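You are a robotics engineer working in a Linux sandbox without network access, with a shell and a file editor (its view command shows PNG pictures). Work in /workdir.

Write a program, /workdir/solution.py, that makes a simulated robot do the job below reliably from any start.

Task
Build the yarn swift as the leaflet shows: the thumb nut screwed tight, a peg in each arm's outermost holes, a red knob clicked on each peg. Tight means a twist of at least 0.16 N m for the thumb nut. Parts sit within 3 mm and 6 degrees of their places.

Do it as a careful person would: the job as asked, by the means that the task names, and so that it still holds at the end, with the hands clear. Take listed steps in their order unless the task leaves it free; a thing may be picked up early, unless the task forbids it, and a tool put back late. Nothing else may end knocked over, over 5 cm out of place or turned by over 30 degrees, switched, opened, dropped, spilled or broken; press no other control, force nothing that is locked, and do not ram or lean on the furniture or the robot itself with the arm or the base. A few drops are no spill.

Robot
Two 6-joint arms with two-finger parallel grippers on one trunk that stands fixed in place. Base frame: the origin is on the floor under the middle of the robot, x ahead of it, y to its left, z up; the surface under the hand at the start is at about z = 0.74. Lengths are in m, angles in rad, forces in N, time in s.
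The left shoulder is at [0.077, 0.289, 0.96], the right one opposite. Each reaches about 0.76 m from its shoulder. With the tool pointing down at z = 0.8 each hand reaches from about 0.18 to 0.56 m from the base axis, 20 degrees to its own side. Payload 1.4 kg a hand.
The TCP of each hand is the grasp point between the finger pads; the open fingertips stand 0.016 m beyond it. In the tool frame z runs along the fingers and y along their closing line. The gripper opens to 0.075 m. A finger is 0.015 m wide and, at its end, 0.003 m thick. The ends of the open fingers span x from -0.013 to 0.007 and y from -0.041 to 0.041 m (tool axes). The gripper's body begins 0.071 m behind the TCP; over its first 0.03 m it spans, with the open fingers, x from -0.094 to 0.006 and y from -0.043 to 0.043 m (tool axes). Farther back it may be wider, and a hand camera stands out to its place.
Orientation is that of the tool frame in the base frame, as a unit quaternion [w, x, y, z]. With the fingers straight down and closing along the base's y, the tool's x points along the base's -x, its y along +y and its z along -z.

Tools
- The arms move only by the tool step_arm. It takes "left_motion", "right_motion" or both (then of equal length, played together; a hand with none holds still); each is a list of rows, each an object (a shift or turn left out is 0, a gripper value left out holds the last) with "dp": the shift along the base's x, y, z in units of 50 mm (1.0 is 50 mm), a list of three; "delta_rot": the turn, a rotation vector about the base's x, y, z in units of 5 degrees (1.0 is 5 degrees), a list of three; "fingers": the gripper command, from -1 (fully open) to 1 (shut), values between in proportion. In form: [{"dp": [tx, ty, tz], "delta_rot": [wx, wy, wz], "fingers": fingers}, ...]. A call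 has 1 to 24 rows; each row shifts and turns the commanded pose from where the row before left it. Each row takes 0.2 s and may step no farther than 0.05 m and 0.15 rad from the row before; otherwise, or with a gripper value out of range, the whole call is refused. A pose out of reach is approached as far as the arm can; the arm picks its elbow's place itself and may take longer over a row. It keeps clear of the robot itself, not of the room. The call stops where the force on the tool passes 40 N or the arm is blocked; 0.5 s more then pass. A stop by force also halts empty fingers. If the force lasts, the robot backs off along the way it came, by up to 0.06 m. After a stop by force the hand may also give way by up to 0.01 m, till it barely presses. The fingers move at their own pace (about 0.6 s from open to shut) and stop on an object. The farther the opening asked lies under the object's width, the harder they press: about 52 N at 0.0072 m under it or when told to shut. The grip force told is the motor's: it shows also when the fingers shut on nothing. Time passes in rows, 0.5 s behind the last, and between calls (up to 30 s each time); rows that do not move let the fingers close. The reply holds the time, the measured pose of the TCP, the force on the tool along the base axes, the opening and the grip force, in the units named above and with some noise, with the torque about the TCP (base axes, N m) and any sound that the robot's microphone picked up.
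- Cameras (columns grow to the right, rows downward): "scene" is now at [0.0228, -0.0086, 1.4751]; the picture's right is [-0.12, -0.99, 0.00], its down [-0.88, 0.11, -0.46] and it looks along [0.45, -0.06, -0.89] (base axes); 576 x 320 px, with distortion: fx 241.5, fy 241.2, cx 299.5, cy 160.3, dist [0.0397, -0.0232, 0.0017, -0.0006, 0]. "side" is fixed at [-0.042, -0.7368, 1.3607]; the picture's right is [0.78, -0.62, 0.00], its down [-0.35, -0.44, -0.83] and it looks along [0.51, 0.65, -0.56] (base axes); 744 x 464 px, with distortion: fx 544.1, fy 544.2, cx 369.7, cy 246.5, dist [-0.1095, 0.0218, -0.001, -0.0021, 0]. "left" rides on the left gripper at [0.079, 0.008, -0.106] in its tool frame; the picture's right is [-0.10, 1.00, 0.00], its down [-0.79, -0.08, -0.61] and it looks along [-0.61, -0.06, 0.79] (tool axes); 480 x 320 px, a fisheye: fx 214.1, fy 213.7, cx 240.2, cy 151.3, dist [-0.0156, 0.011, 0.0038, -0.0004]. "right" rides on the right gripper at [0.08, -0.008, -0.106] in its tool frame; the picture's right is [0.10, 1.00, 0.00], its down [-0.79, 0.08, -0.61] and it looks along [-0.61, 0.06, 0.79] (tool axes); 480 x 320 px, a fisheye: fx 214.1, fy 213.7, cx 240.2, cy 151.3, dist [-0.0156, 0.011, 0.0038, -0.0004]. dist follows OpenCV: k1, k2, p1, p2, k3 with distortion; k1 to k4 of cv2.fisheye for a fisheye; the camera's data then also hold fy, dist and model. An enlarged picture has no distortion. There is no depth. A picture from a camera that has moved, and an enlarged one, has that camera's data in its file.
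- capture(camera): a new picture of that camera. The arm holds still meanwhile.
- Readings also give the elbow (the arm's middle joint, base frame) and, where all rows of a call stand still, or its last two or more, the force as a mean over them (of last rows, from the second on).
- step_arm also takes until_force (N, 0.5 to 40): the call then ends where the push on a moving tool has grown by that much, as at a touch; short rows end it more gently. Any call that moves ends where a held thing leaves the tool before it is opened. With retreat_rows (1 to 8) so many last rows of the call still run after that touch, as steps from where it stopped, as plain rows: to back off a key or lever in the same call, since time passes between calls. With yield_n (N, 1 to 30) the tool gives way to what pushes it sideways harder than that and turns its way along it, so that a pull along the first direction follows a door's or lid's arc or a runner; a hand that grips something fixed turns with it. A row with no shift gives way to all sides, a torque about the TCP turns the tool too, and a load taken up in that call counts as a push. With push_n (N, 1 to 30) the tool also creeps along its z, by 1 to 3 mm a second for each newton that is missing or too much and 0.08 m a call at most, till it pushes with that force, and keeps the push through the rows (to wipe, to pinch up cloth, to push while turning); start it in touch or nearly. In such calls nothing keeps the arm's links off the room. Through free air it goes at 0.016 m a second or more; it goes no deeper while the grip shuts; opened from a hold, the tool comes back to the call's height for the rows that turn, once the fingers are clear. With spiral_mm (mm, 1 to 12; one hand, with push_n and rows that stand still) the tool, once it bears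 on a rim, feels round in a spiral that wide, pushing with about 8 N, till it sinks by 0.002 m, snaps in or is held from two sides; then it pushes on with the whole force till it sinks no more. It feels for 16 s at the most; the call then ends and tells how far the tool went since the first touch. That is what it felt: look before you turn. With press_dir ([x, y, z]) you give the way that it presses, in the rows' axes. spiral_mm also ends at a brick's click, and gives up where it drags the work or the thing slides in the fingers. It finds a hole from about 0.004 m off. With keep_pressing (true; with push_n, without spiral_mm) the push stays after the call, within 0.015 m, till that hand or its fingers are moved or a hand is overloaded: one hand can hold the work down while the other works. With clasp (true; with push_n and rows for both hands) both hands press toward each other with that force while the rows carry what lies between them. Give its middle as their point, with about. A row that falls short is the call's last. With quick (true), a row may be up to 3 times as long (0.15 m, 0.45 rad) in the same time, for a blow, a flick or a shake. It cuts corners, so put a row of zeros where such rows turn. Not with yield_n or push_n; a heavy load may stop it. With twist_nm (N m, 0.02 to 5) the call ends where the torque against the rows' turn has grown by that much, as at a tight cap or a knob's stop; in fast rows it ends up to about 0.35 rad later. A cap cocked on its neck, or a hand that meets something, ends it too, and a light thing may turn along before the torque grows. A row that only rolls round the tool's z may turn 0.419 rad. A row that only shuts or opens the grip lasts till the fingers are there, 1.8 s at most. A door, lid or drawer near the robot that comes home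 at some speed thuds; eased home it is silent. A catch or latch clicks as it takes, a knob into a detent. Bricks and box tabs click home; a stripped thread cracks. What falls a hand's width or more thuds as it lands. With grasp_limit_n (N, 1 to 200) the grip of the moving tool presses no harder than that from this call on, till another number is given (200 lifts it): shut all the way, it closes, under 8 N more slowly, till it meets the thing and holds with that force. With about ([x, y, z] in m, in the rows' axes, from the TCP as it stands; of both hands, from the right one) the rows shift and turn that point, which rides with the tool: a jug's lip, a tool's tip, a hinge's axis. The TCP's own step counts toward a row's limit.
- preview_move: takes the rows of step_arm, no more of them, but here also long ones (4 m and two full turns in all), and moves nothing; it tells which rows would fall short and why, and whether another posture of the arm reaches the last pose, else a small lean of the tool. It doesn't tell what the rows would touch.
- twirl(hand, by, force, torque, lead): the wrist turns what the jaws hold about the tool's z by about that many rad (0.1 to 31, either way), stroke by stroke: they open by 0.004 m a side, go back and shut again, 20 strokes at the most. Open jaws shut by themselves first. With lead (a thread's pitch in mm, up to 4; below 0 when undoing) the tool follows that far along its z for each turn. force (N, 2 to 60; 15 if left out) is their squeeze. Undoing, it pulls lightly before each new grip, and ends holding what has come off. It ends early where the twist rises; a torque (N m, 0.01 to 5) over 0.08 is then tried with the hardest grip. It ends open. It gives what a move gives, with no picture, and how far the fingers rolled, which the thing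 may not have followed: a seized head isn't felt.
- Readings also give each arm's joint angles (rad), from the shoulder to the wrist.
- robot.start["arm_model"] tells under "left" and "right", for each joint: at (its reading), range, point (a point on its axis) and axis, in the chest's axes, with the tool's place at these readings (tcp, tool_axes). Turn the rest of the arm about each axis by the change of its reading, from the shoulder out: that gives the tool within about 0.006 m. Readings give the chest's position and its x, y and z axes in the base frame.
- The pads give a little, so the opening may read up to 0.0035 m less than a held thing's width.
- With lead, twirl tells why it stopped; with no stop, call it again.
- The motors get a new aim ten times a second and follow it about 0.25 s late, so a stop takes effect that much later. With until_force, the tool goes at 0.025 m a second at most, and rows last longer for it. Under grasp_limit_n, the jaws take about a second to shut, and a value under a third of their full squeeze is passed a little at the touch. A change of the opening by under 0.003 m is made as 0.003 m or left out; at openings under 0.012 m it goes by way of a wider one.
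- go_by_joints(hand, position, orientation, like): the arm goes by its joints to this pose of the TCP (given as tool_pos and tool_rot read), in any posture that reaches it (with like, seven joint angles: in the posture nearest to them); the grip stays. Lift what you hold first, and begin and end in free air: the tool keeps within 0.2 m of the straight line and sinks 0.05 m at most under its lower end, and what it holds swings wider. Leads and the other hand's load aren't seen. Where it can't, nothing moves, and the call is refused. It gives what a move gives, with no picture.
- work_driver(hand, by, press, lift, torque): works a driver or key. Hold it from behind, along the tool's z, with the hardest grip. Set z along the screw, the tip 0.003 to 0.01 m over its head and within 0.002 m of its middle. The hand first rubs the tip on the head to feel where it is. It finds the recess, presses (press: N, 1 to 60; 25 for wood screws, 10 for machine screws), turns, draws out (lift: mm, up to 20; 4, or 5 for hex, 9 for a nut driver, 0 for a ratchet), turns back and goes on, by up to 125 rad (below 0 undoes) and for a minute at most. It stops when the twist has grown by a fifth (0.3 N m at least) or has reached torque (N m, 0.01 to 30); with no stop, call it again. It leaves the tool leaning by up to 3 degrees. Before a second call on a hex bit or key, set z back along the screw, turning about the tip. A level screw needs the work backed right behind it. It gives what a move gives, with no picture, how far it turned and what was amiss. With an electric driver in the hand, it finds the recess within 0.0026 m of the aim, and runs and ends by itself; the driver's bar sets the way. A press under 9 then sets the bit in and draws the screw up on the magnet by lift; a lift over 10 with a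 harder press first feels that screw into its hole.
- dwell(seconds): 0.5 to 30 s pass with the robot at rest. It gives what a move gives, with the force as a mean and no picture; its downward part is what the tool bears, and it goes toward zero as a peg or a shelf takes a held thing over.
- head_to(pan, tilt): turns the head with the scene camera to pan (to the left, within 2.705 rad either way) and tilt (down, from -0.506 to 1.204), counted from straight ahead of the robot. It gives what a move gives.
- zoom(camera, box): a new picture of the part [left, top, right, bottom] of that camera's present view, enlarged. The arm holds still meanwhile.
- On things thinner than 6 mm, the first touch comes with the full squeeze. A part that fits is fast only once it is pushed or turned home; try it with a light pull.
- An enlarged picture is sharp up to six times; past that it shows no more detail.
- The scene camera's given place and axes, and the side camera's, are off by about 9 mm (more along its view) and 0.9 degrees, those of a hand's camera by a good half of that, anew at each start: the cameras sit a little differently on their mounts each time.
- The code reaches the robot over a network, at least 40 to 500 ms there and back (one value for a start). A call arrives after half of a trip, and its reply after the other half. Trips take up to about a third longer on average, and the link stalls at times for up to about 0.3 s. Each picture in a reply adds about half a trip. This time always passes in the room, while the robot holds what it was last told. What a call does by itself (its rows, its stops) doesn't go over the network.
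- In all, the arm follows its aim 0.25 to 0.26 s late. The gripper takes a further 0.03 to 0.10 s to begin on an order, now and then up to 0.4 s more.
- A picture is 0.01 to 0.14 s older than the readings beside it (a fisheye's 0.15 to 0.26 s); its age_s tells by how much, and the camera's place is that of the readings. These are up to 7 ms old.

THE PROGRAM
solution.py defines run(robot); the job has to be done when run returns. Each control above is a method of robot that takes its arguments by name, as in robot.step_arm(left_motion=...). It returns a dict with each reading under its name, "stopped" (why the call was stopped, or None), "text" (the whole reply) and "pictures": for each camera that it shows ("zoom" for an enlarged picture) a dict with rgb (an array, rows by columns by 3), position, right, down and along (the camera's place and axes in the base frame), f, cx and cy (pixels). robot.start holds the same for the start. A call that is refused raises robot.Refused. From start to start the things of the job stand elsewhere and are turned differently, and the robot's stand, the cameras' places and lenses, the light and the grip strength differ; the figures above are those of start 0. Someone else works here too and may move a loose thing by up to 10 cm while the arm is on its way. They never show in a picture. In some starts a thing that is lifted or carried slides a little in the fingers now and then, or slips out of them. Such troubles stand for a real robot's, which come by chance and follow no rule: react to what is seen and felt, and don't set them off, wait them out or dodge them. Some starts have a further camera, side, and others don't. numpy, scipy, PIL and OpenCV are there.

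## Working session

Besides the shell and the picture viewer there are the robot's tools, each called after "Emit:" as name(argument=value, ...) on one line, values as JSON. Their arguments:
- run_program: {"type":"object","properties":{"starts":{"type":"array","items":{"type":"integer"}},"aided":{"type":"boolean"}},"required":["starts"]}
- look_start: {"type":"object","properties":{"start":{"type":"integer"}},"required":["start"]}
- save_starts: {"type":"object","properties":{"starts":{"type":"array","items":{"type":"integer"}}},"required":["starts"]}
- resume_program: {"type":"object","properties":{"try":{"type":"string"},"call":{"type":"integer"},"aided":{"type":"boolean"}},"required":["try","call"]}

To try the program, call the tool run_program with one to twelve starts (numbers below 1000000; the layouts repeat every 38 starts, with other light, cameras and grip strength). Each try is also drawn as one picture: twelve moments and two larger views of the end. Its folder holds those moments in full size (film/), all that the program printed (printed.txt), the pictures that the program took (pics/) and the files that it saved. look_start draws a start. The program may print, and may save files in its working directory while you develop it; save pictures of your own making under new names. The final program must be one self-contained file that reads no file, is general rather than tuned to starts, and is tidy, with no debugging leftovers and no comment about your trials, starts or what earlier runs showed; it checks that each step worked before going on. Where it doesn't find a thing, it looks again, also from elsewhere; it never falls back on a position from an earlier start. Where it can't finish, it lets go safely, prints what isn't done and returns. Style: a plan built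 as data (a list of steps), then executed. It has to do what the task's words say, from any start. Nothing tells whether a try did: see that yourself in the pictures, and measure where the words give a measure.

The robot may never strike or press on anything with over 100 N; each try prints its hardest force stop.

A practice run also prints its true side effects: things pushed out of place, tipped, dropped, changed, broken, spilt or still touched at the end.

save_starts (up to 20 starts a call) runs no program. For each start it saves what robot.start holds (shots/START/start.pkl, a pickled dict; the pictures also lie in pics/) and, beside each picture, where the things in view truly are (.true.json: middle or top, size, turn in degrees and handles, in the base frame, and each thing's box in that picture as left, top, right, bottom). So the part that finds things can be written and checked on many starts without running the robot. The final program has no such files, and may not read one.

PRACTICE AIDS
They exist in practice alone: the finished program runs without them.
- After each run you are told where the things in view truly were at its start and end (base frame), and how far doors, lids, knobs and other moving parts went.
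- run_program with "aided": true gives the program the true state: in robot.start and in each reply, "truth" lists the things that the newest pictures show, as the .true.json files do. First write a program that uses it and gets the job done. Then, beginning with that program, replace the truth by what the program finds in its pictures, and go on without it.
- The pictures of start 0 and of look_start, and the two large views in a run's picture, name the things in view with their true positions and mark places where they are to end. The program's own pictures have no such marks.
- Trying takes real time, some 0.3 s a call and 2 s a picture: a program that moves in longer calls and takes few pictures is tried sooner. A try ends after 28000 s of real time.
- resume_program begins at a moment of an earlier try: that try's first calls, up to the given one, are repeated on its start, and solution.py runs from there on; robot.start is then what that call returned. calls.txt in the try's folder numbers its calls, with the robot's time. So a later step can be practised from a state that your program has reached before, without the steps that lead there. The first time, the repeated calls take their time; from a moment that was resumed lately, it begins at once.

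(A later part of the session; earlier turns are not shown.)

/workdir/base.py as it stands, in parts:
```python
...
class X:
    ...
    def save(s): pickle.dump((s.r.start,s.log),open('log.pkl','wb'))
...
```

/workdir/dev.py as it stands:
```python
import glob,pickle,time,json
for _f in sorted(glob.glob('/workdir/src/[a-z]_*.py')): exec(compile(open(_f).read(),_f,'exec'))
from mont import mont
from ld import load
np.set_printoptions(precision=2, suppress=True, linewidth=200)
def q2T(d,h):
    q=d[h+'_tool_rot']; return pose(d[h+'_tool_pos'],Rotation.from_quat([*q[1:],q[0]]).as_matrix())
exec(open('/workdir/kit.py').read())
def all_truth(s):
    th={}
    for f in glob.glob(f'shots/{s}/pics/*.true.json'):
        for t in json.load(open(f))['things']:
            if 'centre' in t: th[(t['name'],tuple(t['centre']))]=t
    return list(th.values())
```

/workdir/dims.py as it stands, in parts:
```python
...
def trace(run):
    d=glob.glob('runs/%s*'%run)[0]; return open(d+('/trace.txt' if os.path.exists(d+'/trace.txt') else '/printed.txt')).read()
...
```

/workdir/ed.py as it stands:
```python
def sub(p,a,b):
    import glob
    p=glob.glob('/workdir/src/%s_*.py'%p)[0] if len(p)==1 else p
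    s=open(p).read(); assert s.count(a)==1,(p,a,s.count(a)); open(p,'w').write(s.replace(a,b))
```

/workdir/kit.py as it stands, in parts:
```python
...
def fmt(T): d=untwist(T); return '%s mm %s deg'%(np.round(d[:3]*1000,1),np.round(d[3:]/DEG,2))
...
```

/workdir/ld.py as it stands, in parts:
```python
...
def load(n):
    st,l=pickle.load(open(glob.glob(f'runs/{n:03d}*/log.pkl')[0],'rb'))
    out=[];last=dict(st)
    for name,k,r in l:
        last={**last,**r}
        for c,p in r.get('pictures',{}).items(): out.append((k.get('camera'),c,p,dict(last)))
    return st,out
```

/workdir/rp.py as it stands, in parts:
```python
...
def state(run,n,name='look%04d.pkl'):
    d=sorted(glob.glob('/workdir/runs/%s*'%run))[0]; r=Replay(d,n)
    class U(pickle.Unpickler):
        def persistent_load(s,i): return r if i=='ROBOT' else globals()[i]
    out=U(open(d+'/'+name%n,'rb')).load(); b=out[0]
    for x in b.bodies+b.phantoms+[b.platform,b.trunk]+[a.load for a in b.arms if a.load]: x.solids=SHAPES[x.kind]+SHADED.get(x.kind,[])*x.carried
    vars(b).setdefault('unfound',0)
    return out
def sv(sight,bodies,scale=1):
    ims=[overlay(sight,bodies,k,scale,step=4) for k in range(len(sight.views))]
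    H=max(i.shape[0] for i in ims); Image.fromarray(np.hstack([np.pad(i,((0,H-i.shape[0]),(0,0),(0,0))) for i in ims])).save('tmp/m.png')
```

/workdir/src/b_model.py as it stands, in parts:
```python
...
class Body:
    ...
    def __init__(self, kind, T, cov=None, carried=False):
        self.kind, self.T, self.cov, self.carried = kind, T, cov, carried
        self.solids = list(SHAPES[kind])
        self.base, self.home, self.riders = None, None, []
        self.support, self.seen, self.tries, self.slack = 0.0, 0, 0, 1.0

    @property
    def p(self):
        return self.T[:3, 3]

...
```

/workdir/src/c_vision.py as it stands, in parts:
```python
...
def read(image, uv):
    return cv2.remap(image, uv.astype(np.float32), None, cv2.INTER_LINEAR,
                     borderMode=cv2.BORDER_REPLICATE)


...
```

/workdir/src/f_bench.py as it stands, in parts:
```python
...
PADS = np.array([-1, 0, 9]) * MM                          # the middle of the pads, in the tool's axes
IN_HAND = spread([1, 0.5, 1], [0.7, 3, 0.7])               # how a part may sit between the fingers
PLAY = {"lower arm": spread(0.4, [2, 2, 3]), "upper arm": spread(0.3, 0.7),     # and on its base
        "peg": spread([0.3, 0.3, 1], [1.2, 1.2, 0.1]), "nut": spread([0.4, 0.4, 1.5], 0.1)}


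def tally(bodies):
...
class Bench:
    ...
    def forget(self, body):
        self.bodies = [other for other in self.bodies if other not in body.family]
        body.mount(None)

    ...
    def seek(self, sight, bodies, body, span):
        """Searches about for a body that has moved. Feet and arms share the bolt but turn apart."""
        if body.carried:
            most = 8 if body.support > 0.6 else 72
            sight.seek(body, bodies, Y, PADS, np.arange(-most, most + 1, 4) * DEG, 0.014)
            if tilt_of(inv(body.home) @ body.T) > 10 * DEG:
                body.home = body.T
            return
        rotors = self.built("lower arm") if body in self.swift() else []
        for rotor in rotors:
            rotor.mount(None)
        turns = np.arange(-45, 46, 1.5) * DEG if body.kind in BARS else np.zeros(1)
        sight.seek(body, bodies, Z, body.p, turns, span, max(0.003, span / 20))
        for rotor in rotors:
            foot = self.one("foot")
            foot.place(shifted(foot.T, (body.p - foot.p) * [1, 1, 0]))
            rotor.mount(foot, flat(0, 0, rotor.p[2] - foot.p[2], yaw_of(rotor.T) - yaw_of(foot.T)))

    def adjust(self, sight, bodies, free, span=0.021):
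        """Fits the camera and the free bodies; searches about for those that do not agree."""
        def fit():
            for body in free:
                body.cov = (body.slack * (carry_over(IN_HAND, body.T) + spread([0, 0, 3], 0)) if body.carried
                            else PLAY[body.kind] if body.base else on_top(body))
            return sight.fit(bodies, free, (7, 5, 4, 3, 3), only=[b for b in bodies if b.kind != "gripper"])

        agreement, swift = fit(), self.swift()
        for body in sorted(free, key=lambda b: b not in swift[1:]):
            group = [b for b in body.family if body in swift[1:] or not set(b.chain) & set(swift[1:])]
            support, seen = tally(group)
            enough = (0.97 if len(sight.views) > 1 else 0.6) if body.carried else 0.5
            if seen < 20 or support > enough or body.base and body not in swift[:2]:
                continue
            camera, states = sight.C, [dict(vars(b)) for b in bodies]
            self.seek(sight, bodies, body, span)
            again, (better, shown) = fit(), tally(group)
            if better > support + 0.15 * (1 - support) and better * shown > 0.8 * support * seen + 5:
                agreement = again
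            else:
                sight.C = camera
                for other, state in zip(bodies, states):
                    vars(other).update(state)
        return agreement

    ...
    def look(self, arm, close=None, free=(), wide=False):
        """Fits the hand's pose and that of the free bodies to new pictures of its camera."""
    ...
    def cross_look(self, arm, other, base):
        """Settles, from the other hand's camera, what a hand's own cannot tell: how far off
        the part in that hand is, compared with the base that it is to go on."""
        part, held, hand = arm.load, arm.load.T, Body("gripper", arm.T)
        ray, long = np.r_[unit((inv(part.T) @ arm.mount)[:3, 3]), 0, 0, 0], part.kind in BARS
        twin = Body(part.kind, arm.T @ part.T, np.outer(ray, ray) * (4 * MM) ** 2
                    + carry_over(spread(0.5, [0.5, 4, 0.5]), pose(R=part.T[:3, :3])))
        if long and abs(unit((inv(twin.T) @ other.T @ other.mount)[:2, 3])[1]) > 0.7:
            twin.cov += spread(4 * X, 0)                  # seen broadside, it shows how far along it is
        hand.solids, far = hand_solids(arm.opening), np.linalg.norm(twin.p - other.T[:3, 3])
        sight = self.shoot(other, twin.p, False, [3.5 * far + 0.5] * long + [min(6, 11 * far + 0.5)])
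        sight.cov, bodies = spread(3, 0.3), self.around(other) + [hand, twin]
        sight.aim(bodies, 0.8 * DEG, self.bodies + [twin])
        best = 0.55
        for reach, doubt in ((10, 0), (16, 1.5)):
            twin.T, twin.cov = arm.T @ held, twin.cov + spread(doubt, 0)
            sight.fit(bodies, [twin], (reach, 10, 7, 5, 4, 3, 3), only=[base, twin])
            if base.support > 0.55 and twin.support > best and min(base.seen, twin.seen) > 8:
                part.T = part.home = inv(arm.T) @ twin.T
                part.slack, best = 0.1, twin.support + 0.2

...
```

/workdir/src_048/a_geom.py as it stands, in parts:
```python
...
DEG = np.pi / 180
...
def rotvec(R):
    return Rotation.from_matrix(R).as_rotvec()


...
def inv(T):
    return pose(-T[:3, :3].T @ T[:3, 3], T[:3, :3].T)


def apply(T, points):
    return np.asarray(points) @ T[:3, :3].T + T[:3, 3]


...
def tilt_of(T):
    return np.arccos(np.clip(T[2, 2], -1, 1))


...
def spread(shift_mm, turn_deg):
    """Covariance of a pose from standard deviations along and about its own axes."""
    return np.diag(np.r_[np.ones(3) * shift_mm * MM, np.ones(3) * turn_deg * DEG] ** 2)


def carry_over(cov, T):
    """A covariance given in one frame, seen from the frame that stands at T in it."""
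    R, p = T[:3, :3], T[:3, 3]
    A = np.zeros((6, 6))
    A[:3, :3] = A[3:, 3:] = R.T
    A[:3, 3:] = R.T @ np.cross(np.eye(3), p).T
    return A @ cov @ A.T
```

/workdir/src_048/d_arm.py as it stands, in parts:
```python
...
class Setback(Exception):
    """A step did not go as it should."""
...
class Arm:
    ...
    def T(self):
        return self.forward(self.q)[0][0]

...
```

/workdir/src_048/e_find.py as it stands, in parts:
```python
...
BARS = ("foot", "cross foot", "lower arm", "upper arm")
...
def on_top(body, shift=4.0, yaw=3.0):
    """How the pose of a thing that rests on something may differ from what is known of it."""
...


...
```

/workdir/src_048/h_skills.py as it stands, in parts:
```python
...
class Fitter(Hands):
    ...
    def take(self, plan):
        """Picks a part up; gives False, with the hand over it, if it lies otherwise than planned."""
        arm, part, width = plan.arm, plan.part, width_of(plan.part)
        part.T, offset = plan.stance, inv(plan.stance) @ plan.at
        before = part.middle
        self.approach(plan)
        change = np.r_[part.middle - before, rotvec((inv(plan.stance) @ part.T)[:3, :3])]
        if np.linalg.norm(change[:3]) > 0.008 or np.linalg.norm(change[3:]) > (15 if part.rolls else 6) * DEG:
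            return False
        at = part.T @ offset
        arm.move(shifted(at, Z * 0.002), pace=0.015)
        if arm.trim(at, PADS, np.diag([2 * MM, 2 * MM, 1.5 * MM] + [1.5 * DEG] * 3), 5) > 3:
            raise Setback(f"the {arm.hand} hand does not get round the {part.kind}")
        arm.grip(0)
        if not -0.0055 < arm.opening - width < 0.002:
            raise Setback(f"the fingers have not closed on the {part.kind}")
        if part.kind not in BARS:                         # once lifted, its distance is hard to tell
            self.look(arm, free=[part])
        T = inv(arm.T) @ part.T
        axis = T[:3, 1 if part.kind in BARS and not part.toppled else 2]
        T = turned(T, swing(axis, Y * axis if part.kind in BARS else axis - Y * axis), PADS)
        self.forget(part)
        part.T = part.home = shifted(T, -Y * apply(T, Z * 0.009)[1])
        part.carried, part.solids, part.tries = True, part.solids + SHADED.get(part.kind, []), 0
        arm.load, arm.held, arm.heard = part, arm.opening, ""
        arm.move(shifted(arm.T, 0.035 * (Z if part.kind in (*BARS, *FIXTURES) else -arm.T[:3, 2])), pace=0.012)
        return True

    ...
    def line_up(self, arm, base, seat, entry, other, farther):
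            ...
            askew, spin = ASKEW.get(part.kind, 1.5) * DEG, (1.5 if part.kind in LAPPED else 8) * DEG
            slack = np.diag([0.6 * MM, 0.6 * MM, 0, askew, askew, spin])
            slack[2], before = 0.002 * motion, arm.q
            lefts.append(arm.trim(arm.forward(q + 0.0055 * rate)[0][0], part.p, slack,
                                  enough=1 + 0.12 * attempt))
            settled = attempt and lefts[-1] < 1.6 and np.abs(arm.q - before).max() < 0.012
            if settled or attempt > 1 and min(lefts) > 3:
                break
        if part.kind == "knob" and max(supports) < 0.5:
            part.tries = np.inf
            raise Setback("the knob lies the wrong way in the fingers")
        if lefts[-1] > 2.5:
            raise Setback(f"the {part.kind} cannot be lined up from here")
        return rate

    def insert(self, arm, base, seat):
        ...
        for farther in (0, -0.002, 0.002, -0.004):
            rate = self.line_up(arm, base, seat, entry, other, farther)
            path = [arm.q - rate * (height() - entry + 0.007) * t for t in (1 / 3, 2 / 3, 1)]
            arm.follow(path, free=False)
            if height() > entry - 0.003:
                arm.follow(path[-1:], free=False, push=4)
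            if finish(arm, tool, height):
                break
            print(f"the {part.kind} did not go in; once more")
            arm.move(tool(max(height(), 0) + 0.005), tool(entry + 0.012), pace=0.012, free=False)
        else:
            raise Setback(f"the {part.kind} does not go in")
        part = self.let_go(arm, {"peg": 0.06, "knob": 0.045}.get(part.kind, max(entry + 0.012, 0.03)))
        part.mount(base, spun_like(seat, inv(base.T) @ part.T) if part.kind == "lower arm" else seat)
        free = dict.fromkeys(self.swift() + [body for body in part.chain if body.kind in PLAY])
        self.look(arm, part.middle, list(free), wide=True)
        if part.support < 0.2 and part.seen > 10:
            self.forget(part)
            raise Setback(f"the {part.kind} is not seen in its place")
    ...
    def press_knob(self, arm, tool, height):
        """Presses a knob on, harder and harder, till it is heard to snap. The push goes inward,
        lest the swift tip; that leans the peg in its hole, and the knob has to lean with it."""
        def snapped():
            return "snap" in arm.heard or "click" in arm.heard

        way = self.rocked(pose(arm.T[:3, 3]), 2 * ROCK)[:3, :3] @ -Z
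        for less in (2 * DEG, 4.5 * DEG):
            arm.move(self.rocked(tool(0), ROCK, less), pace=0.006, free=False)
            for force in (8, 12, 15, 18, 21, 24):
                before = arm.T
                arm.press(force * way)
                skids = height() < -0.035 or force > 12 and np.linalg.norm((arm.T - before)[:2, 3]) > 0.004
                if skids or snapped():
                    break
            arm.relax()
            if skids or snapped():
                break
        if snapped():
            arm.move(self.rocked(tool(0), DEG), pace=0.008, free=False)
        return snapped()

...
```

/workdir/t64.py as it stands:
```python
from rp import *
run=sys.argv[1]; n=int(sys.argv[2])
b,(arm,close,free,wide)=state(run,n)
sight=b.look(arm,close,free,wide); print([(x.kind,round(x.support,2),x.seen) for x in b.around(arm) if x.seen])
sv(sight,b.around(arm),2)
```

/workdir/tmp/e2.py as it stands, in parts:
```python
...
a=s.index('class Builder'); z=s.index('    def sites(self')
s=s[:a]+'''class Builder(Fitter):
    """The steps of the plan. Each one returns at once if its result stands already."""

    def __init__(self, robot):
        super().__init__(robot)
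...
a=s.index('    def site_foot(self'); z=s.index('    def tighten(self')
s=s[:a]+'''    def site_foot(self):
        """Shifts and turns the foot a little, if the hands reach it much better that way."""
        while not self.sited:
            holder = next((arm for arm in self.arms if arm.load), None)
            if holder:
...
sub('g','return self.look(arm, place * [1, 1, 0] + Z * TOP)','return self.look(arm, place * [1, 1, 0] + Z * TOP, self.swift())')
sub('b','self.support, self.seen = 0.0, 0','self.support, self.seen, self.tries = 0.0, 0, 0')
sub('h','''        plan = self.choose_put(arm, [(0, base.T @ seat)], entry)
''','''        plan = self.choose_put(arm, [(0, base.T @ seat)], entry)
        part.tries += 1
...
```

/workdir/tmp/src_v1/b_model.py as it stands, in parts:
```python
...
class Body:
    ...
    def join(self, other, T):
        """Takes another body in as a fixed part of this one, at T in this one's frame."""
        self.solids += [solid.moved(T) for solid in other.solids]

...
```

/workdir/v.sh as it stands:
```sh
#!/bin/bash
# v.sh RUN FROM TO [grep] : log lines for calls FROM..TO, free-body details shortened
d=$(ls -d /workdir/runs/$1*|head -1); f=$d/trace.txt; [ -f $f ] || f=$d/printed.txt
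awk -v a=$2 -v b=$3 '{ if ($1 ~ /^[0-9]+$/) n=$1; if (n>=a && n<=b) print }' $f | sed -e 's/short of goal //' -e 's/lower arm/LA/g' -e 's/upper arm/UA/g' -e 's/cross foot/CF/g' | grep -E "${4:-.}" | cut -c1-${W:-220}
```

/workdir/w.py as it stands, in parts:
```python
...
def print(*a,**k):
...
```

View /workdir/tmp/m.png

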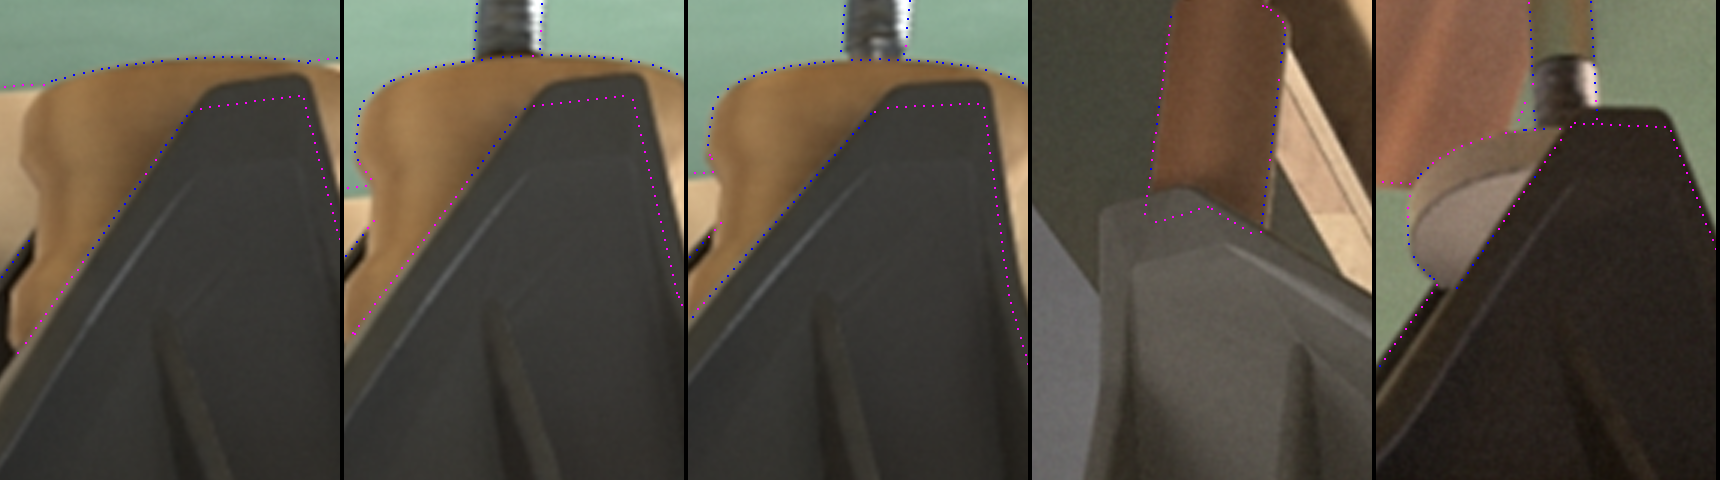

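```bash
cd /workdir && cat w.py | head -150 | cut -c1-190
```

```text
import traceback,os
NAMES={'foot':'swift foot','cross foot':'cross foot','spacer':'swift spacer','washer':'thrust washer','nut':'thumb nut','peg':'swift peg','knob':'peg knob','lower arm':'swift arm','upper arm
DEPTH=[0]; REC=[None]; T00=time.time()
def ncall(): return BASE[0]+len(REC[0].log)
TRACE=open('trace.txt','w',buffering=1); _print=print
def say(*a): TRACE.write('%4d '%ncall()+' '*DEPTH[0]+' '.join(str(x) for x in a)+'\n')
def print(*a,**k):
    s=' '.join(str(x) for x in a); TRACE.write(s+'\n')
    if not s.startswith(('####','==')): _print('%4d'%ncall(),s[:200])
def brief(x):
    if isinstance(x,Arm): return x.hand
    if isinstance(x,Body): return '%s@%s'%(x.kind,np.round(x.p*1000).astype(int).tolist())
    if isinstance(x,Plan):
        if x.cost==np.inf: return 'NOPLAN'
        if x.stance is None: return 'put c%.1f'%x.cost
        G=inv(x.stance)@x.at; z=G[:3,2]
        return '<c%.1f %s %s pitch %d along %d roll %d tilt %d>'%(x.cost,x.arm.hand,brief(x.part),round(np.degrees(np.arctan2(z[0],-z[2]))),apply(G,PADS)[0]*1000,np.degrees(np.arcsin(np.clip
    if isinstance(x,(float,np.floating)): return '%.3f'%x
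    if isinstance(x,(bool,int,str,np.bool_)): return str(x)
    return ''
def traced(cls,name,result=False):
    f=getattr(cls,name)
    def g(s,*a,**k):
        say(name,*[brief(x) for x in a]); DEPTH[0]+=1
        try: out=f(s,*a,**k)
        finally: DEPTH[0]-=1
        if result: say(' ->',name,brief(out))
        return out
    setattr(cls,name,g)
for n in 'take push_arms slide_down press_peg press_knob'.split(): traced(Fitter,n,True)
for n in 'let_go set_down put_aside relocate turn_arms line_up insert screw'.split(): traced(Fitter,n)
for n in 'survey view_from watcher'.split(): traced(Hands,n)
for n in 'inspect forget'.split(): traced(Bench,n)
for n in 'recover give_up'.split(): traced(Builder,n)
def terr(body,arm):
    tru=[r.get('truth') for n,k,r in REC[0].log[-2:] if r.get('truth')]
    T=arm.T@body.T if body.carried else body.T
    h=0.09 if body.kind=='foot' else extent(body.kind)[1]
    c=apply(T,Z*h/2); ts=[t for x in tru for t in x if t['name']==NAMES.get(body.kind) and 'centre' in t]
    if not ts: return ''
    t=min(ts,key=lambda t:np.linalg.norm(t['centre']-c)); s='E%s'%np.round((c-t['centre'])*1000).astype(int).tolist()
    if body.kind in BARS and 'yaw' in t: s+='y%.0f'%(wrap(yaw_of(T)-t['yaw']*DEG,np.pi)/DEG)
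    if 'tilt' in t: s+='t%.0f/%.0f'%(tilt_of(T)/DEG,min(t['tilt'],180-t['tilt']))
    return s.replace(' ','')
def short(v): return '['+' '.join('%.1f'%x for x in v).replace('-0.0','0').replace('0.0','0')+']' if np.abs(v).max()<9.95 else '['+' '.join('%.0f'%x for x in v)+']'
def shown(sight,bodies):
    if not OVERLAYS: return
    ims=[overlay(sight,bodies,k,1,step=4) for k in range(len(sight.views))]
    H=max(i.shape[0] for i in ims); im=np.hstack([np.pad(i,((0,H-i.shape[0]),(0,0),(0,0))) for i in ims])
    Image.fromarray(im).save('o%04d.jpg'%ncall(),quality=90)
_look=Bench.look
def _look2(b,arm,close=None,free=(),wide=False):
    old=[x.T.copy() for x in free]; T0=arm.T; keep=[]; sh=b.shoot
    if STATES: pre=io.BytesIO(); _P(pre).dump((b,(arm,close,list(free),wide)))
    b.shoot=lambda *a,**k:(keep.append(sh(*a,**k)),keep[-1])[1]
    try: return _look(b,arm,close,free,wide)
    finally:
        del b.shoot
        if STATES: open('look%04d.pkl'%ncall(),'wb').write(pre.getvalue())
        if keep:
            shown(keep[0],b.around(arm))
            say('look',short(err(arm.T,T0)),'board %.2f'%b.bodies[0].support,*['| %s %s %.2f/%d %s'%(x.kind,short(untwist(inv(o)@x.T)*np.r_[[1000]*3,[57.3]*3]),x.support,x.seen,terr(x,arm)) 
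Bench.look=_look2
_cross=Bench.cross_look
def _cross2(b,arm,other,base):
    old=arm.load.T.copy(); keep=[]; fit=Sight.fit
    if STATES: pre=io.BytesIO(); _P(pre).dump((b,(arm,other,base)))
    Sight.fit=lambda s,bodies,*a,**k:(keep.append((s,bodies)),fit(s,bodies,*a,**k))[1]
    try: _cross(b,arm,other,base)
    finally: Sight.fit=fit
    if STATES: open('cross%04d.pkl'%ncall(),'wb').write(pre.getvalue())
    s,bodies=keep[-1]; t=bodies[-1]; shown(s,bodies)
    say('cross',short(untwist(inv(old)@inv(arm.T)@t.T)*np.r_[[1000]*3,[57.3]*3]),'%.2f/%d'%(t.support,t.seen),terr(t,arm),'base %.2f/%d'%(base.support,base.seen),terr(base,arm),'' if not np.
Bench.cross_look=_cross2
_press=Arm.press
def _press2(a,f):
    T=a.T; r=_press(a,f); say('press',short(f),'went',short(err(a.T,T)),'F',short(np.array(r[a.hand+'_force']))); return r
Arm.press=_press2
_cal=Bench.calibrate
def _cal2(b,arm):
    m=arm.mount; s=_cal(b,arm); shown(s,b.around(arm)); say('calibrate',arm.hand,fmt(inv(m)@arm.mount),'off',short(err(arm.T,arm.reading))); return s
Bench.calibrate=_cal2
_ov=Bench.overview
def _ov2(b):
    s=_ov(b); shown(s,b.around()); return s
Bench.overview=_ov2
_find=Search.find
def _find2(s,kinds,sure=0.55):
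    out=_find(s,kinds,sure)
    if kinds: say('find',sure,*['| %s t%d %.2f %s'%(brief(x),tilt_of(x.T)/DEG,x.support,terr(x,None)) for x in out],'MISSING' if len(out)<len(kinds) else '')
    return out
Search.find=_find2
_send=Arm.send
def _send2(a,aims,grip=None,**k):
    n=len(REC[0].log)
    try: return _send(a,aims,grip,**k)
    finally:
        for _,kk,r in REC[0].log[n:]:
            odd={x:r[x] for x in r if x=='heard' or (x=='stopped' and r[x]) or 'hand out' in x or 'leant' in x or 'touch' in x}
            odd.update({l:'' for l in r.get('text','').split('\n') if ': ' not in l and l.strip() and not l.startswith('Pic')})
            if odd: say('!!',a.hand,str(odd)[:200])
        if grip is not None and len(aims)==1: say('grip',brief(float(grip)),'->%.4f'%a.opening)
Arm.send=_send2
_follow=Arm.follow
def _follow2(a,path,grip=None,free=True,push=0.0,**k):
    r=_follow(a,path,grip,free,push,**k)
    if not free: say('push' if push else 'soft',push or '','short of goal',short(err(a.forward(path[-1])[0][0],a.T)),'F',short(np.array(r[a.hand+'_force'])),'tz %.2f'%a.twist,'open %.4f'%a.o
    return r
Arm.follow=_follow2
_trim=Arm.trim
def _trim2(a,goal,point,slack,rounds=6,**k):
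    n=ncall(); e0=err(goal@pose(point),a.T@pose(point)); out=_trim(a,goal,point,slack,rounds,**k)
    say('trim',ncall()-n,'x',short(e0),'->',short(err(goal@pose(point),a.T@pose(point))),'left %.1f'%out); return out
Arm.trim=_trim2
_travel=Hands.travel
DROPPED=Counter(); RNG=[None]
def _travel2(b,arm,goal,grip=None):
    for k,v in dict(held=arm.opening).items(): vars(arm).setdefault(k,v)
    pre=io.BytesIO(); _P(pre).dump((b,(arm,goal,grip)))
    if RNG[0] is None: RNG[0]=np.random.default_rng(int(abs(arm.reading[:3,3].sum())*1e5)+SEED)
    kind=arm.load and arm.load.kind
    if kind and DROPPED[kind]<(2 if kind in('peg','knob') else 1) and RNG[0].random()<DROP.get(kind,0):
        def fol(path,grip=None):
            del arm.follow; DROPPED[kind]+=1
            k=int(RNG[0].integers(1,max(2,len(path)-3))); part,arm.load=arm.load,None
            arm.follow(path[:k],free=False)
            print('DROP',kind,'at',np.round((arm.T@part.T)[:3,3]*1000).astype(int).tolist())
            arm.send([arm.aim+(path[k]-path[k-1])*t for t in (.3,.6)],arm.opening+0.012); arm.load=part; arm.grip(0)
            raise Setback('still held')
        arm.follow=fol
    try: _travel(b,arm,goal,grip)
    except Setback: vars(arm).pop('follow',None); open('travel%04d.pkl'%ncall(),'wb').write(pre.getvalue()); raise
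    say('travel',arm.hand,np.round(goal[:3,3]*1000).astype(int).tolist(),'off',short(err(goal,arm.T)))
Hands.travel=_travel2
View.__getstate__=lambda v:{k:x for k,x in vars(v).items() if k not in('rgb','smooth','features','green','tones')}
class Stop(BaseException): pass
_run=run
def run(robot):
    global Builder
    r=REC[0]=Rec(robot); made=Builder
    if RESUME:
        b,_=restore(r,*RESUME); factory=lambda r:b
        class Old: start=pickle.load(open('/workdir/shots/0/start.pkl','rb'))
        fresh=made(Old)
        for x,y in [(b,fresh)]+list(zip(b.arms,fresh.arms))+[(x,Body(x.kind,pose())) for x in b.bodies+[a.load for a in b.arms if a.load]]:
            for k,v in vars(y).items(): vars(x).setdefault(k,v)
        for x in b.bodies+b.phantoms+[b.platform,b.trunk]+[a.load for a in b.arms if a.load]: x.solids=SHAPES[x.kind]+SHADED.get(x.kind,[])*x.carried
        if b.unfound is None: b.unfound=0
        if not b.offsets: b.offsets={'left':np.zeros(3),'right':np.zeros(3)}
    else: factory=made
```

```bash
cd /workdir && cat > t65.py <<'E'
from rp import *
import re,os,collections
NAMES={'spacer':'swift spacer','washer':'thrust washer','nut':'thumb nut','peg':'swift peg','knob':'peg knob'}
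out=collections.defaultdict(list)
for run in sys.argv[1:]:
  for d in sorted(glob.glob('runs/%s*'%run)):
    if not glob.glob(d+'/log.pkl'): continue
    k=None; T0=None; tries=0
    for l in open(d+'/trace.txt'):
        w=l.split()
        if len(w)<2 or not w[0].isdigit(): continue
        if w[1]=='take': k=re.search(r'(?:left|right) ([a-z ]+)@',l).group(1); T0=None; tries=0
        if w[1]=='line_up': tries+=1
        if w[1]=='look' and tries==1 and T0 is None and k in NAMES and os.path.exists(d+'/look%04d.pkl'%int(w[0])):
            b,(arm,*_)=state(d.split('/')[1],int(w[0])); T0=arm.load.T if arm.load else None
        if w[1]=='cross' and tries==1 and k in NAMES and T0 is not None:
            try: b,(arm,other,base)=state(d.split('/')[1],int(w[0]),'cross%04d.pkl')
            except FileNotFoundError: continue
            c=apply(arm.T,arm.load.middle); ts=[t for t in b.robot.truth if t['name']==NAMES[k] and 'centre' in t]
            if not ts: continue
            t=min(ts,key=lambda t:np.linalg.norm(t['centre']-c))
            if np.linalg.norm(t['centre']-c)>0.03: continue
            out[k].append((tilt_of(arm.T@T0)/DEG,tilt_of(arm.T@arm.load.T)/DEG,t.get('tilt',0),rotvec((arm.load.T@inv(T0))[:3,:3])[1]/DEG))
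for k,v in out.items():
    v=np.array(v); v=v[v[:,1]<15]; print(k,len(v),'|pick-true| %.2f |est-true| %.2f'%(np.sqrt(np.mean((v[:,0]-v[:,2])**2)),np.sqrt(np.mean((v[:,1]-v[:,2])**2))),'turn mean %.2f sd %.2f'%(v[:,3].mean(),v[:,3].std()))
    print(' '.join('%.1f/%.1f/%g'%tuple(x[:3]) for x in v[::max(1,len(v)//16)]))
E
python3 t65.py 044 045 046 047
```

```text
spacer 15 |pick-true| 0.77 |est-true| 0.73 turn mean -1.35 sd 0.76
0.2/1.1/0 1.3/0.4/1 1.0/1.3/2 1.7/1.2/1 2.6/1.2/2 1.7/0.6/1 0.3/0.9/2 1.6/0.3/1 0.8/0.5/1 1.1/0.7/1 1.2/0.4/0 0.1/0.7/1 0.4/1.6/1 0.4/2.4/1 1.1/1.4/1
washer 8 |pick-true| 0.41 |est-true| 0.35 turn mean -0.31 sd 0.32
0.8/1.1/1 0.9/0.3/1 0.8/0.8/1 1.1/0.6/1 2.1/2.0/2 2.1/1.5/1 1.2/0.9/1 2.1/1.7/2
nut 10 |pick-true| 0.35 |est-true| 6.77 turn mean 4.04 sd 5.92
0.5/0.5/0 0.5/0.2/0 1.2/1.2/1 0.5/1.2/0 0.8/0.9/1 0.8/1.7/1 0.6/0.6/1 0.8/12.8/1 12.6/0.5/13 12.9/0.3/13
peg 23 |pick-true| 0.35 |est-true| 0.51 turn mean -0.33 sd 0.39
0.9/1.3/0 0.9/0.7/1 1.1/1.1/1 0.2/0.3/0 0.8/0.7/1 1.5/1.1/1 1.2/0.9/1 1.1/0.6/1 2.0/2.1/2 0.8/0.9/1 0.6/0.6/1 1.3/1.4/1 1.7/1.5/2 1.8/1.7/2 0.7/1.0/1 0.9/1.2/1 0.6/0.6/0 0.5/1.1/1 0.2/1.0/0 0.3/0.6/0 0.4/0.8/0 0.2/0.7/0 0.6/0.3/0
knob 22 |pick-true| 0.31 |est-true| 0.66 turn mean -0.62 sd 2.22
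0.3/0.6/1 0.6/0.9/1 0.9/1.0/1 3.2/3.1/3 2.4/2.3/2 0.8/0.9/1 1.0/1.1/1 1.0/1.0/1 0.9/1.5/1 3.2/3.0/3 6.2/3.2/6 0.6/0.7/0 1.1/0.9/1 1.1/0.9/1 1.1/1.1/1 1.0/1.0/1 0.9/1.1/1 1.6/1.5/2 1.6/1.5/1 2.0/1.9/2 1.3/1.1/1 1.3/1.2/1
```

```bash
cd /workdir && python3 - <<'E'
from ed import sub
sub('b','''        self.support, self.seen, self.tries, self.slack = 0.0, 0, 0, 1.0
''','''        self.support, self.seen, self.tries = 0.0, 0, 0
        self.slack, self.wobble = 1.0, 3.0                # in a hand: the doubt of its place, and of its tilt
''')
sub('f','''IN_HAND = spread([1, 0.5, 1], [0.7, 3, 0.7])               # how a part may sit between the fingers
PLAY = {"lower arm": spread(0.4, [2, 2, 3]), "upper arm": spread(0.3, 0.7),     # and on its base
        "peg": spread([0.3, 0.3, 1], [1.2, 1.2, 0.1]), "nut": spread([0.4, 0.4, 1.5], 0.1)}

''','''PLAY = {"lower arm": spread(0.4, [2, 2, 3]), "upper arm": spread(0.3, 0.7),     # how a part may sit on its base
        "peg": spread([0.3, 0.3, 1], [1.2, 1.2, 0.1]), "nut": spread([0.4, 0.4, 1.5], 0.1)}


def in_hand(part):
    """How a part may sit between the fingers."""
    return part.slack * (carry_over(spread([1, 0.5, 1], [0.7, part.wobble, 0.7]), part.T) + spread([0, 0, 3], 0))

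''')
sub('f','''                body.cov = (body.slack * (carry_over(IN_HAND, body.T) + spread([0, 0, 3], 0)) if body.carried
                            else PLAY[body.kind] if body.base else on_top(body))
''','''                body.cov = in_hand(body) if body.carried else PLAY[body.kind] if body.base else on_top(body)
''')
sub('f','''            most = 8 if body.support > 0.6 else 72
''','''            most = (8 if body.support > 0.6 else 72) * (body.wobble > 2 or body.kind == "peg")
''')
sub('f','''            if better > support + 0.15 * (1 - support) and better * shown > 0.8 * support * seen + 5:
''','''            if (better > support + 0.15 * (1 - support)
                    and better * shown > max(0.8 * support, 0.5 * body.carried) * seen + 5):
''')
sub('f','spread(0.5, [0.5, 4, 0.5])','spread(0.5, [0.5, 1.2 * part.wobble, 0.5])')
sub('h','''        T = inv(arm.T) @ part.T
        axis = T''','''        T, part.wobble = inv(arm.T) @ part.T, 3.0 if part.kind in BARS or part.askew else 0.8
        axis = T''')
sub('h','''            print(f"the {part.kind} did not go in; once more")
''','''            print(f"the {part.kind} did not go in; once more")
            part.wobble = max(part.wobble, 2.0)
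''')
sub('h','(8, 12, 15, 18, 21, 24)','(8, 12, 15, 18, 21)')
sub('h','''        if part.kind == "knob" and max(supports) < 0.5:
            part.tries = np.inf
            raise Setback("the knob lies the wrong way in the fingers")
''','''        if max(supports) < 0.45 and part.seen > 20 and (part.kind == "knob" or part.slack == 1):
            part.tries = np.inf
            raise Setback(f"the {part.kind} lies the wrong way in the fingers")
''')
s=open('rp.py').read()
s=s.replace("    vars(b).setdefault('unfound',0)\n","    vars(b).setdefault('unfound',0)\n    for a in b.arms:\n        if a.load: vars(a.load).setdefault('wobble',3.0 if a.load.kind in BARS else 0.8)\n    for x in b.bodies: vars(x).setdefault('wobble',3.0)\n")
open('rp.py','w').write(s)
E
cat > t66.py <<'E'
from rp import *
import re,os,collections
def job(a):
    run,n,k=a
    b,(arm,close,free,wide)=state(run,n); part=b.bodies[-1]
    try: b.look(arm,close,free,wide)
    except Setback as e: return (k,run[-2:],n,-1,0)
    return (part.kind,run[-2:],n,part.support,part.seen)
jobs=[]
for run in sys.argv[1:]:
  for d in sorted(glob.glob('runs/%s*'%run)):
    if not glob.glob(d+'/log.pkl'): continue
    mode=None
    for l in open(d+'/trace.txt'):
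        w=l.split()
        if len(w)<2 or not w[0].isdigit(): continue
        if w[1]=='line_up': mode='hand'
        elif w[1]=='let_go': mode='final' if mode=='hand' else None
        elif w[1] in('recover','take','set_down','screw','push_arms'): mode=None
        if w[1]=='look' and mode=='final': jobs.append((d.split('/')[1],int(w[0]),'')); mode=None
import multiprocessing as mp
with mp.Pool(2) as p: res=p.map(job,jobs,8)
R=collections.defaultdict(list)
for r in res: R[r[0]].append(r)
for k,v in R.items(): print(k,len(v),' '.join('%s:%d=%.2f/%d'%r[1:] for r in sorted(v,key=lambda r:r[3])[:7]))
E
python3 t66.py 048 044 045 046; for k in knob nut spacer washer peg; do echo $k; python3 t60.py $k 048 | head -7; done
```

```text
cross foot 23 25:104=0.34/128 42:126=0.88/234 83:84=0.94/225 46:66=0.94/250 26:100=0.96/265 45:75=0.96/249 19:106=0.97/230
spacer 23 83:117=0.44/121 53:183=0.50/113 19:137=0.57/113 50:105=0.57/120 23:124=0.58/130 38:129=0.59/153 42:155=0.64/130
washer 23 53:213=0.41/80 16:131=0.61/95 14:153=0.64/90 26:157=0.85/81 49:193=0.87/106 23:153=0.87/87 19:174=0.88/94
lower arm 22 14:179=0.82/283 42:237=0.86/314 23:189=0.89/274 20:169=0.93/274 25:307=0.94/188 19:209=0.95/266 38:197=0.95/243
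upper arm 21 23:222=0.86/229 50:244=0.91/187 40:214=0.93/220 24:187=0.96/235 25:339=0.97/203 20:200=0.97/273 21:197=0.97/254
nut 20 22:228=0.53/126 40:243=0.62/131 25:427=0.66/121 53:329=0.68/118 46:260=0.68/123 14:247=0.68/114 10:416=0.69/125
peg 79 83:447=0.20/49 23:524=0.86/109 49:627=0.86/198 46:442=0.92/128 50:650=0.93/42 42:492=0.93/107 16:458=0.94/164
knob 68 53:678=0.80/95 50:860=0.89/82 23:678=0.89/76 46:555=0.91/85 16:598=0.93/75 23:567=0.94/81 25:766=0.96/70
knob
122 old [0.11 0.59 0.69 0.81] new [0.56 0.59 0.68 0.79]
048_start23 552 0.51->0.50/40 [ 0.   0.  -0.1] mm [ 0.01  0.11 -0.  ] deg
048_start20 539 0.55->0.56/43 [ 0.1 -0.1  0.2] mm [-0.03 -0.01 -0.  ] deg
048_start23 544 0.56->0.59/41 [-0.2  0.   0.3] mm [ 0.03  0.29 -0.01] deg
048_start23 555 0.61->0.59/41 [-0.  -0.   0.1] mm [ 0.02  0.17 -0.01] deg
048_start27 525 0.59->0.59/41 [ 0. -0.  0.] mm [-0. -0. -0.] deg
048_start41 594 0.59->0.59/41 [0.  0.1 0.1] mm [0.01 0.   0.01] deg
nut
33 old [0.38 0.47 0.7  0.78] new [0.37 0.48 0.7  0.77]
048_start22 219 0.39->0.35/68 [ 0.2 -0.   0.5] mm [-0.01 -0.03  0.  ] deg
048_start22 214 0.38->0.39/66 [0.2 0.  0.5] mm [ 0.02 -0.03 -0.01] deg
048_start41 223 0.53->0.53/43 [ 0. -0.  0.] mm [ 0.01  0.   -0.  ] deg
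048_start40 235 0.57->0.59/63 [ 0. -0. -0.] mm [-0.  0. -0.] deg
048_start22 209 0.61->0.61/107 [ 0.6 -0.2 -0.5] mm [-0.06 -0.1   0.  ] deg
048_start41 216 0.64->0.62/72 [-0.1  0.1  0.3] mm [ 0.02 -0.    0.01] deg
spacer
44 old [0.29 0.56 0.69 0.76] new [0.27 0.52 0.67 0.72]
048_start40 113 0.21->0.17/63 [0.1 0.1 0.6] mm [ 0.04 -0.01 -0.  ] deg
048_start40 109 0.40->0.40/63 [0.1 0.3 0.4] mm [ 0.1  -0.   -0.01] deg
048_start46 99 0.56->0.51/55 [0.2 0.2 0.9] mm [ 0.05 -0.    0.01] deg
048_start21 91 0.57->0.57/65 [0.3 0.3 0.8] mm [ 0.12 -0.03  0.01] deg
048_start23 115 0.68->0.63/63 [-0.  -0.1  0.1] mm [-0.06 -0.39  0.03] deg
048_start40 101 0.69->0.65/62 [0.2 0.4 0.6] mm [ 0.1 -0.  -0. ] deg
washer
31 old [0.89 0.9  0.92 0.95] new [0.89 0.9  0.92 0.95]
048_start26 145 0.89->0.89/55 [-0.   0.1 -0. ] mm [0.06 0.03 0.01] deg
048_start25 232 0.89->0.89/92 [ 0.1 -0.   0.3] mm [-0.12 -0.13 -0.01] deg
048_start41 120 0.90->0.90/51 [-0.1 -0.   0.1] mm [-0.05  0.21  0.04] deg
048_start24 102 0.90->0.90/83 [-0.1  0.   0.5] mm [ 0.24 -0.04 -0.04] deg
048_start24 113 0.91->0.91/54 [0.1 0.2 0.3] mm [ 0.09 -0.05  0.01] deg
048_start46 134 0.91->0.91/56 [0.1 0.1 0.4] mm [0.02 0.01 0.01] deg
peg
122 old [0.25 0.67 0.88 0.94] new [0.27 0.73 0.91 0.95]
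048_start83 429 0.26->0.08/60 [ 0. -0.  0.] mm [-0.01 -0.    0.  ] deg
048_start83 434 0.25->0.27/56 [ 0.4 -0.   0.3] mm [ 0.01 -0.26 -0.  ] deg
048_start83 437 0.25->0.29/56 [ 0.2 -0.   0.1] mm [ 0.   -0.17  0.  ] deg
048_start83 425 0.21->0.67/67 [0.7 0.  4.3] mm [0.14 0.25 0.01] deg
048_start26 478 0.67->0.68/63 [-0.  -0.1  0.1] mm [-0.05  0.02 -0.  ] deg
048_start26 484 0.73->0.72/60 [ 0.1  0.1 -0.4] mm [ 0.01 -0.07  0.  ] deg
```

```bash
cd /workdir && python3 t64.py 048_start25 104 | tr -d 'np.float64' | cut -c1-10; python3 -c "
from PIL import Image
im=Image.open('/workdir/tmp/m.png'); im.resize((im.width*2//3,im.height*2//3),Image.LANCZOS).save('/workdir/tmp/m.png')"; W=150 ./v.sh 048_start25 88 100 | grep -v "travel\|watcher"
```

```text
[('brd', (
  88   trim 6 x [4.7 3.3 -8.0 0.2 -1.5 1.0] -> [-1.0 -1.0 -0.4 -0.3 -0.2 -0.3] left 1.7
  90   look [-0.8 -0.6 0.3 0 0.2 0] board 0.98 | CF [0.1 -0.1 0.3 0 -0.2 0.4] 0.95/219  | foot [-0.1 0 0 0 0 0] 0.87/275 
  92   cross [0 0.1 -0.4 -0.1 0.2 -0.4] 0.85/215  base 0.89/343  
  92   trim 0 x [-0.2 -0.4 -0.6 -0.4 -0.3 -0.3] -> [-0.2 -0.4 -0.6 -0.4 -0.3 -0.3] left 0.7
  93  soft  [-0.5 -0.1 -1.1 0 0.3 0] F [-3.6 1.0 1.5] tz 0.01 open 0.0294
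  93  slide_down left  
  94   soft  [0.2 -0.1 0.6 0.2 0 0.5] F [0.4 -0.2 0.2] tz 0.00 open 0.0294
  95   soft  [-0.8 -1.6 0.9 -0.4 0.2 0.2] F [0.7 -0.3 2.0] tz -0.05 open 0.0294
  96   soft  [0.3 1.0 -0.3 0 0.2 0.2] F [0.7 0.4 1.2] tz -0.03 open 0.0294
  97   soft  [-0.3 -0.7 1.3 0 0.3 0.1] F [0.6 -0.8 1.0] tz 0.01 open 0.0294
  99   look [-0.2 -0.7 0.6 0 -0.2 -0.2] board 0.96 | CF [0 -0.1 0.1 0 -0.2 0.3] 0.96/156  | foot [-0.6 -0.1 0 0 0 0] 0.83/448 
  99   trim 0 x [-0.9 0.3 0.7 0 0.7 -0.1] -> [-0.9 0.3 0.7 0 0.7 -0.1] left 0.4
 100   soft  [-2.2 1.3 -4.7 0.3 0.8 0.5] F [-6.4 2.3 3.3] tz 0.08 open 0.0294
 100   -> slide_down True
 100  let_go left 0.093
```

View /workdir/tmp/m.png

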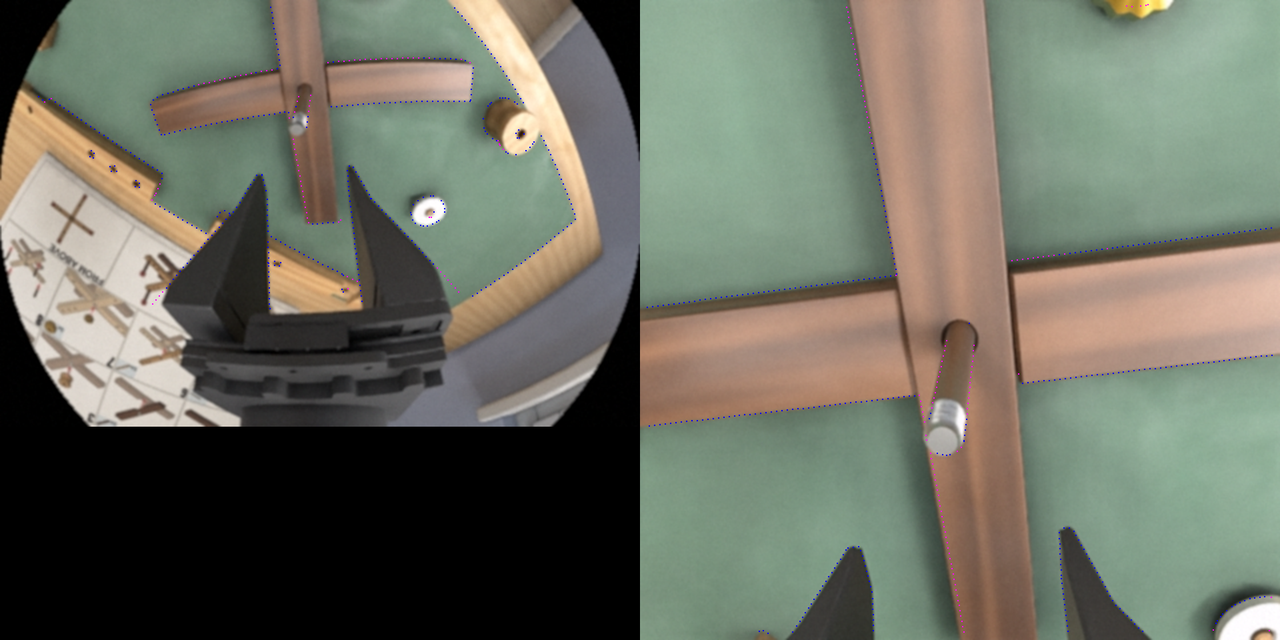

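```bash
cd /workdir && python3 - <<'E'
from ed import sub
sub('f','''PLAY = {"lower arm": spread(0.4, [2, 2, 3]), "upper arm": spread(0.3, 0.7),     # how a part may sit on its base
        "peg": spread([0.3, 0.3, 1], [1.2, 1.2, 0.1]), "nut": spread([0.4, 0.4, 1.5], 0.1)}
''','''PLAY = {"cross foot": spread(0.3, [0.1, 0.1, 0.7]),       # how a part may sit on its base
        "lower arm": spread(0.4, [2, 2, 3]), "upper arm": spread(0.3, 0.7),
        "peg": spread([0.3, 0.3, 1], [1.2, 1.2, 0.1]), "nut": spread([0.4, 0.4, 1.5], 0.1)}
''')
sub('h','''        if part.support < 0.2 and part.seen > 10:
            self.forget(part)''','''        if part.support < (0.2 if part.kind in ("spacer", "washer", "nut") else 0.5) and part.seen > 10:
            self.forget(part)''')
E
cat > t67.py <<'E'
from rp import *
b,(arm,close,free,wide)=state('048_start25',104); part=b.bodies[-1]
b.look(arm,close,free+[part],wide); print(part.support,free[0].support,fmt(inv(part.home)@part.seat))
E
python3 t67.py; W=160 ./v.sh 048_start26 576 2000 | grep -v "travel\|trim\|soft\|  look\|watcher\|cross\|press \[" | head -70; ls runs/048_start26/state*
```

```text
0.9612403100775194 0.7876344086021505 [-0.1  0.1 -0.1] mm [-0.    0.01 -0.97] deg
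 576   -> press_knob False
the knob did not go in; once more
 577  line_up right peg@[243, -136, 809]  0.007 left -0.002
click knob 2 onto a peg: the peg is not where it was
 579 recover
== checkpoint real 1651s call 581
 586 forget peg@[229, -115, 810]
 586 survey
 589  find 0.55 | peg@[308, 82, 756] t89 0.91  
#### done: find the parts 8 calls
== checkpoint real 1669s call 589
 589 put_aside right
 589  set_down right 
 593   let_go right 0.050
 594    grip 0.036 ->0.0356
 595   inspect right knob@[358, -436, 749]
 597 turn_arms 0.117 0.140
 597 relocate peg@[308, 82, 756]
 599  grip 0.030 ->0.0299
 599  inspect right peg@[308, 82, 756]
 601 turn_arms 0.117 0.140
 601 relocate peg@[308, 83, 756]
 601  forget peg@[308, 83, 756]
push peg 4 into an outermost hole: no hand can take the peg
 601 recover
== checkpoint real 1953s call 603
 607 survey
 610  find 0.55 | peg@[301, -25, 754] t86 0.58  
#### done: find the parts 7 calls
== checkpoint real 1966s call 610
 610 turn_arms 0.119 0.140
 610 relocate peg@[301, -25, 754]
 611  inspect right peg@[301, -25, 754]
 613 turn_arms 0.119 0.140
 613 relocate peg@[300, -14, 756]
 613  forget peg@[300, -14, 756]
push peg 4 into an outermost hole: no hand can take the peg
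 613 recover
== checkpoint real 2211s call 615
 619 survey
 622  find 0.55 MISSING
 622  view_from left -0.100 0.220 70
 625  find 0.55 MISSING
 625  view_from right -0.100 0.220 70
 629  find 0.55 | peg@[308, 100, 756] t90 1.00  
#### done: find the parts 14 calls
== checkpoint real 2259s call 629
 629 turn_arms 0.141 0.140
 629  push_arms 0.141
 632   grip 0.000 ->0.0000
 637   -> push_arms True
 637 relocate peg@[308, 100, 756]
 637  turn_arms 0.785
 637   push_arms 0.785
 643    -> push_arms True
 643  relocate peg@[308, 100, 756]
 643   take <c-0.9 left peg@[308, 100, 756] pitch -108 along 2 roll 0 tilt 90>
 644    inspect left peg@[308, 100, 756]
 646    -> take False
 646 turn_arms -0.680 0.140
 646  push_arms -0.680
 649   grip 0.000 ->0.0000
 654   -> push_arms True
 654 relocate peg@[307, 84, 756]
 654  forget peg@[307, 84, 756]
push peg 4 into an outermost hole: no hand can take the peg
 654 recover
 656  grip 0.014 ->0.0140
== checkpoint real 2494s call 657
 661 survey
runs/048_start26/state_100.pkl
runs/048_start26/state_129.pkl
runs/048_start26/state_13.pkl
runs/048_start26/state_157.pkl
runs/048_start26/state_187.pkl
runs/048_start26/state_223.pkl
runs/048_start26/state_251.pkl
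runs/048_start26/state_31.pkl
runs/048_start26/state_359.pkl
runs/048_start26/state_393.pkl
runs/048_start26/state_421.pkl
runs/048_start26/state_458.pkl
runs/048_start26/state_493.pkl
runs/048_start26/state_526.pkl
runs/048_start26/state_547.pkl
runs/048_start26/state_552.pkl
runs/048_start26/state_581.pkl
runs/048_start26/state_589.pkl
runs/048_start26/state_603.pkl
runs/048_start26/state_610.pkl
runs/048_start26/state_615.pkl
runs/048_start26/state_629.pkl
runs/048_start26/state_65.pkl
runs/048_start26/state_657.pkl
runs/048_start26/state_664.pkl
runs/048_start26/state_685.pkl
runs/048_start26/state_695.pkl
runs/048_start26/state_729.pkl
runs/048_start26/state_736.pkl
```

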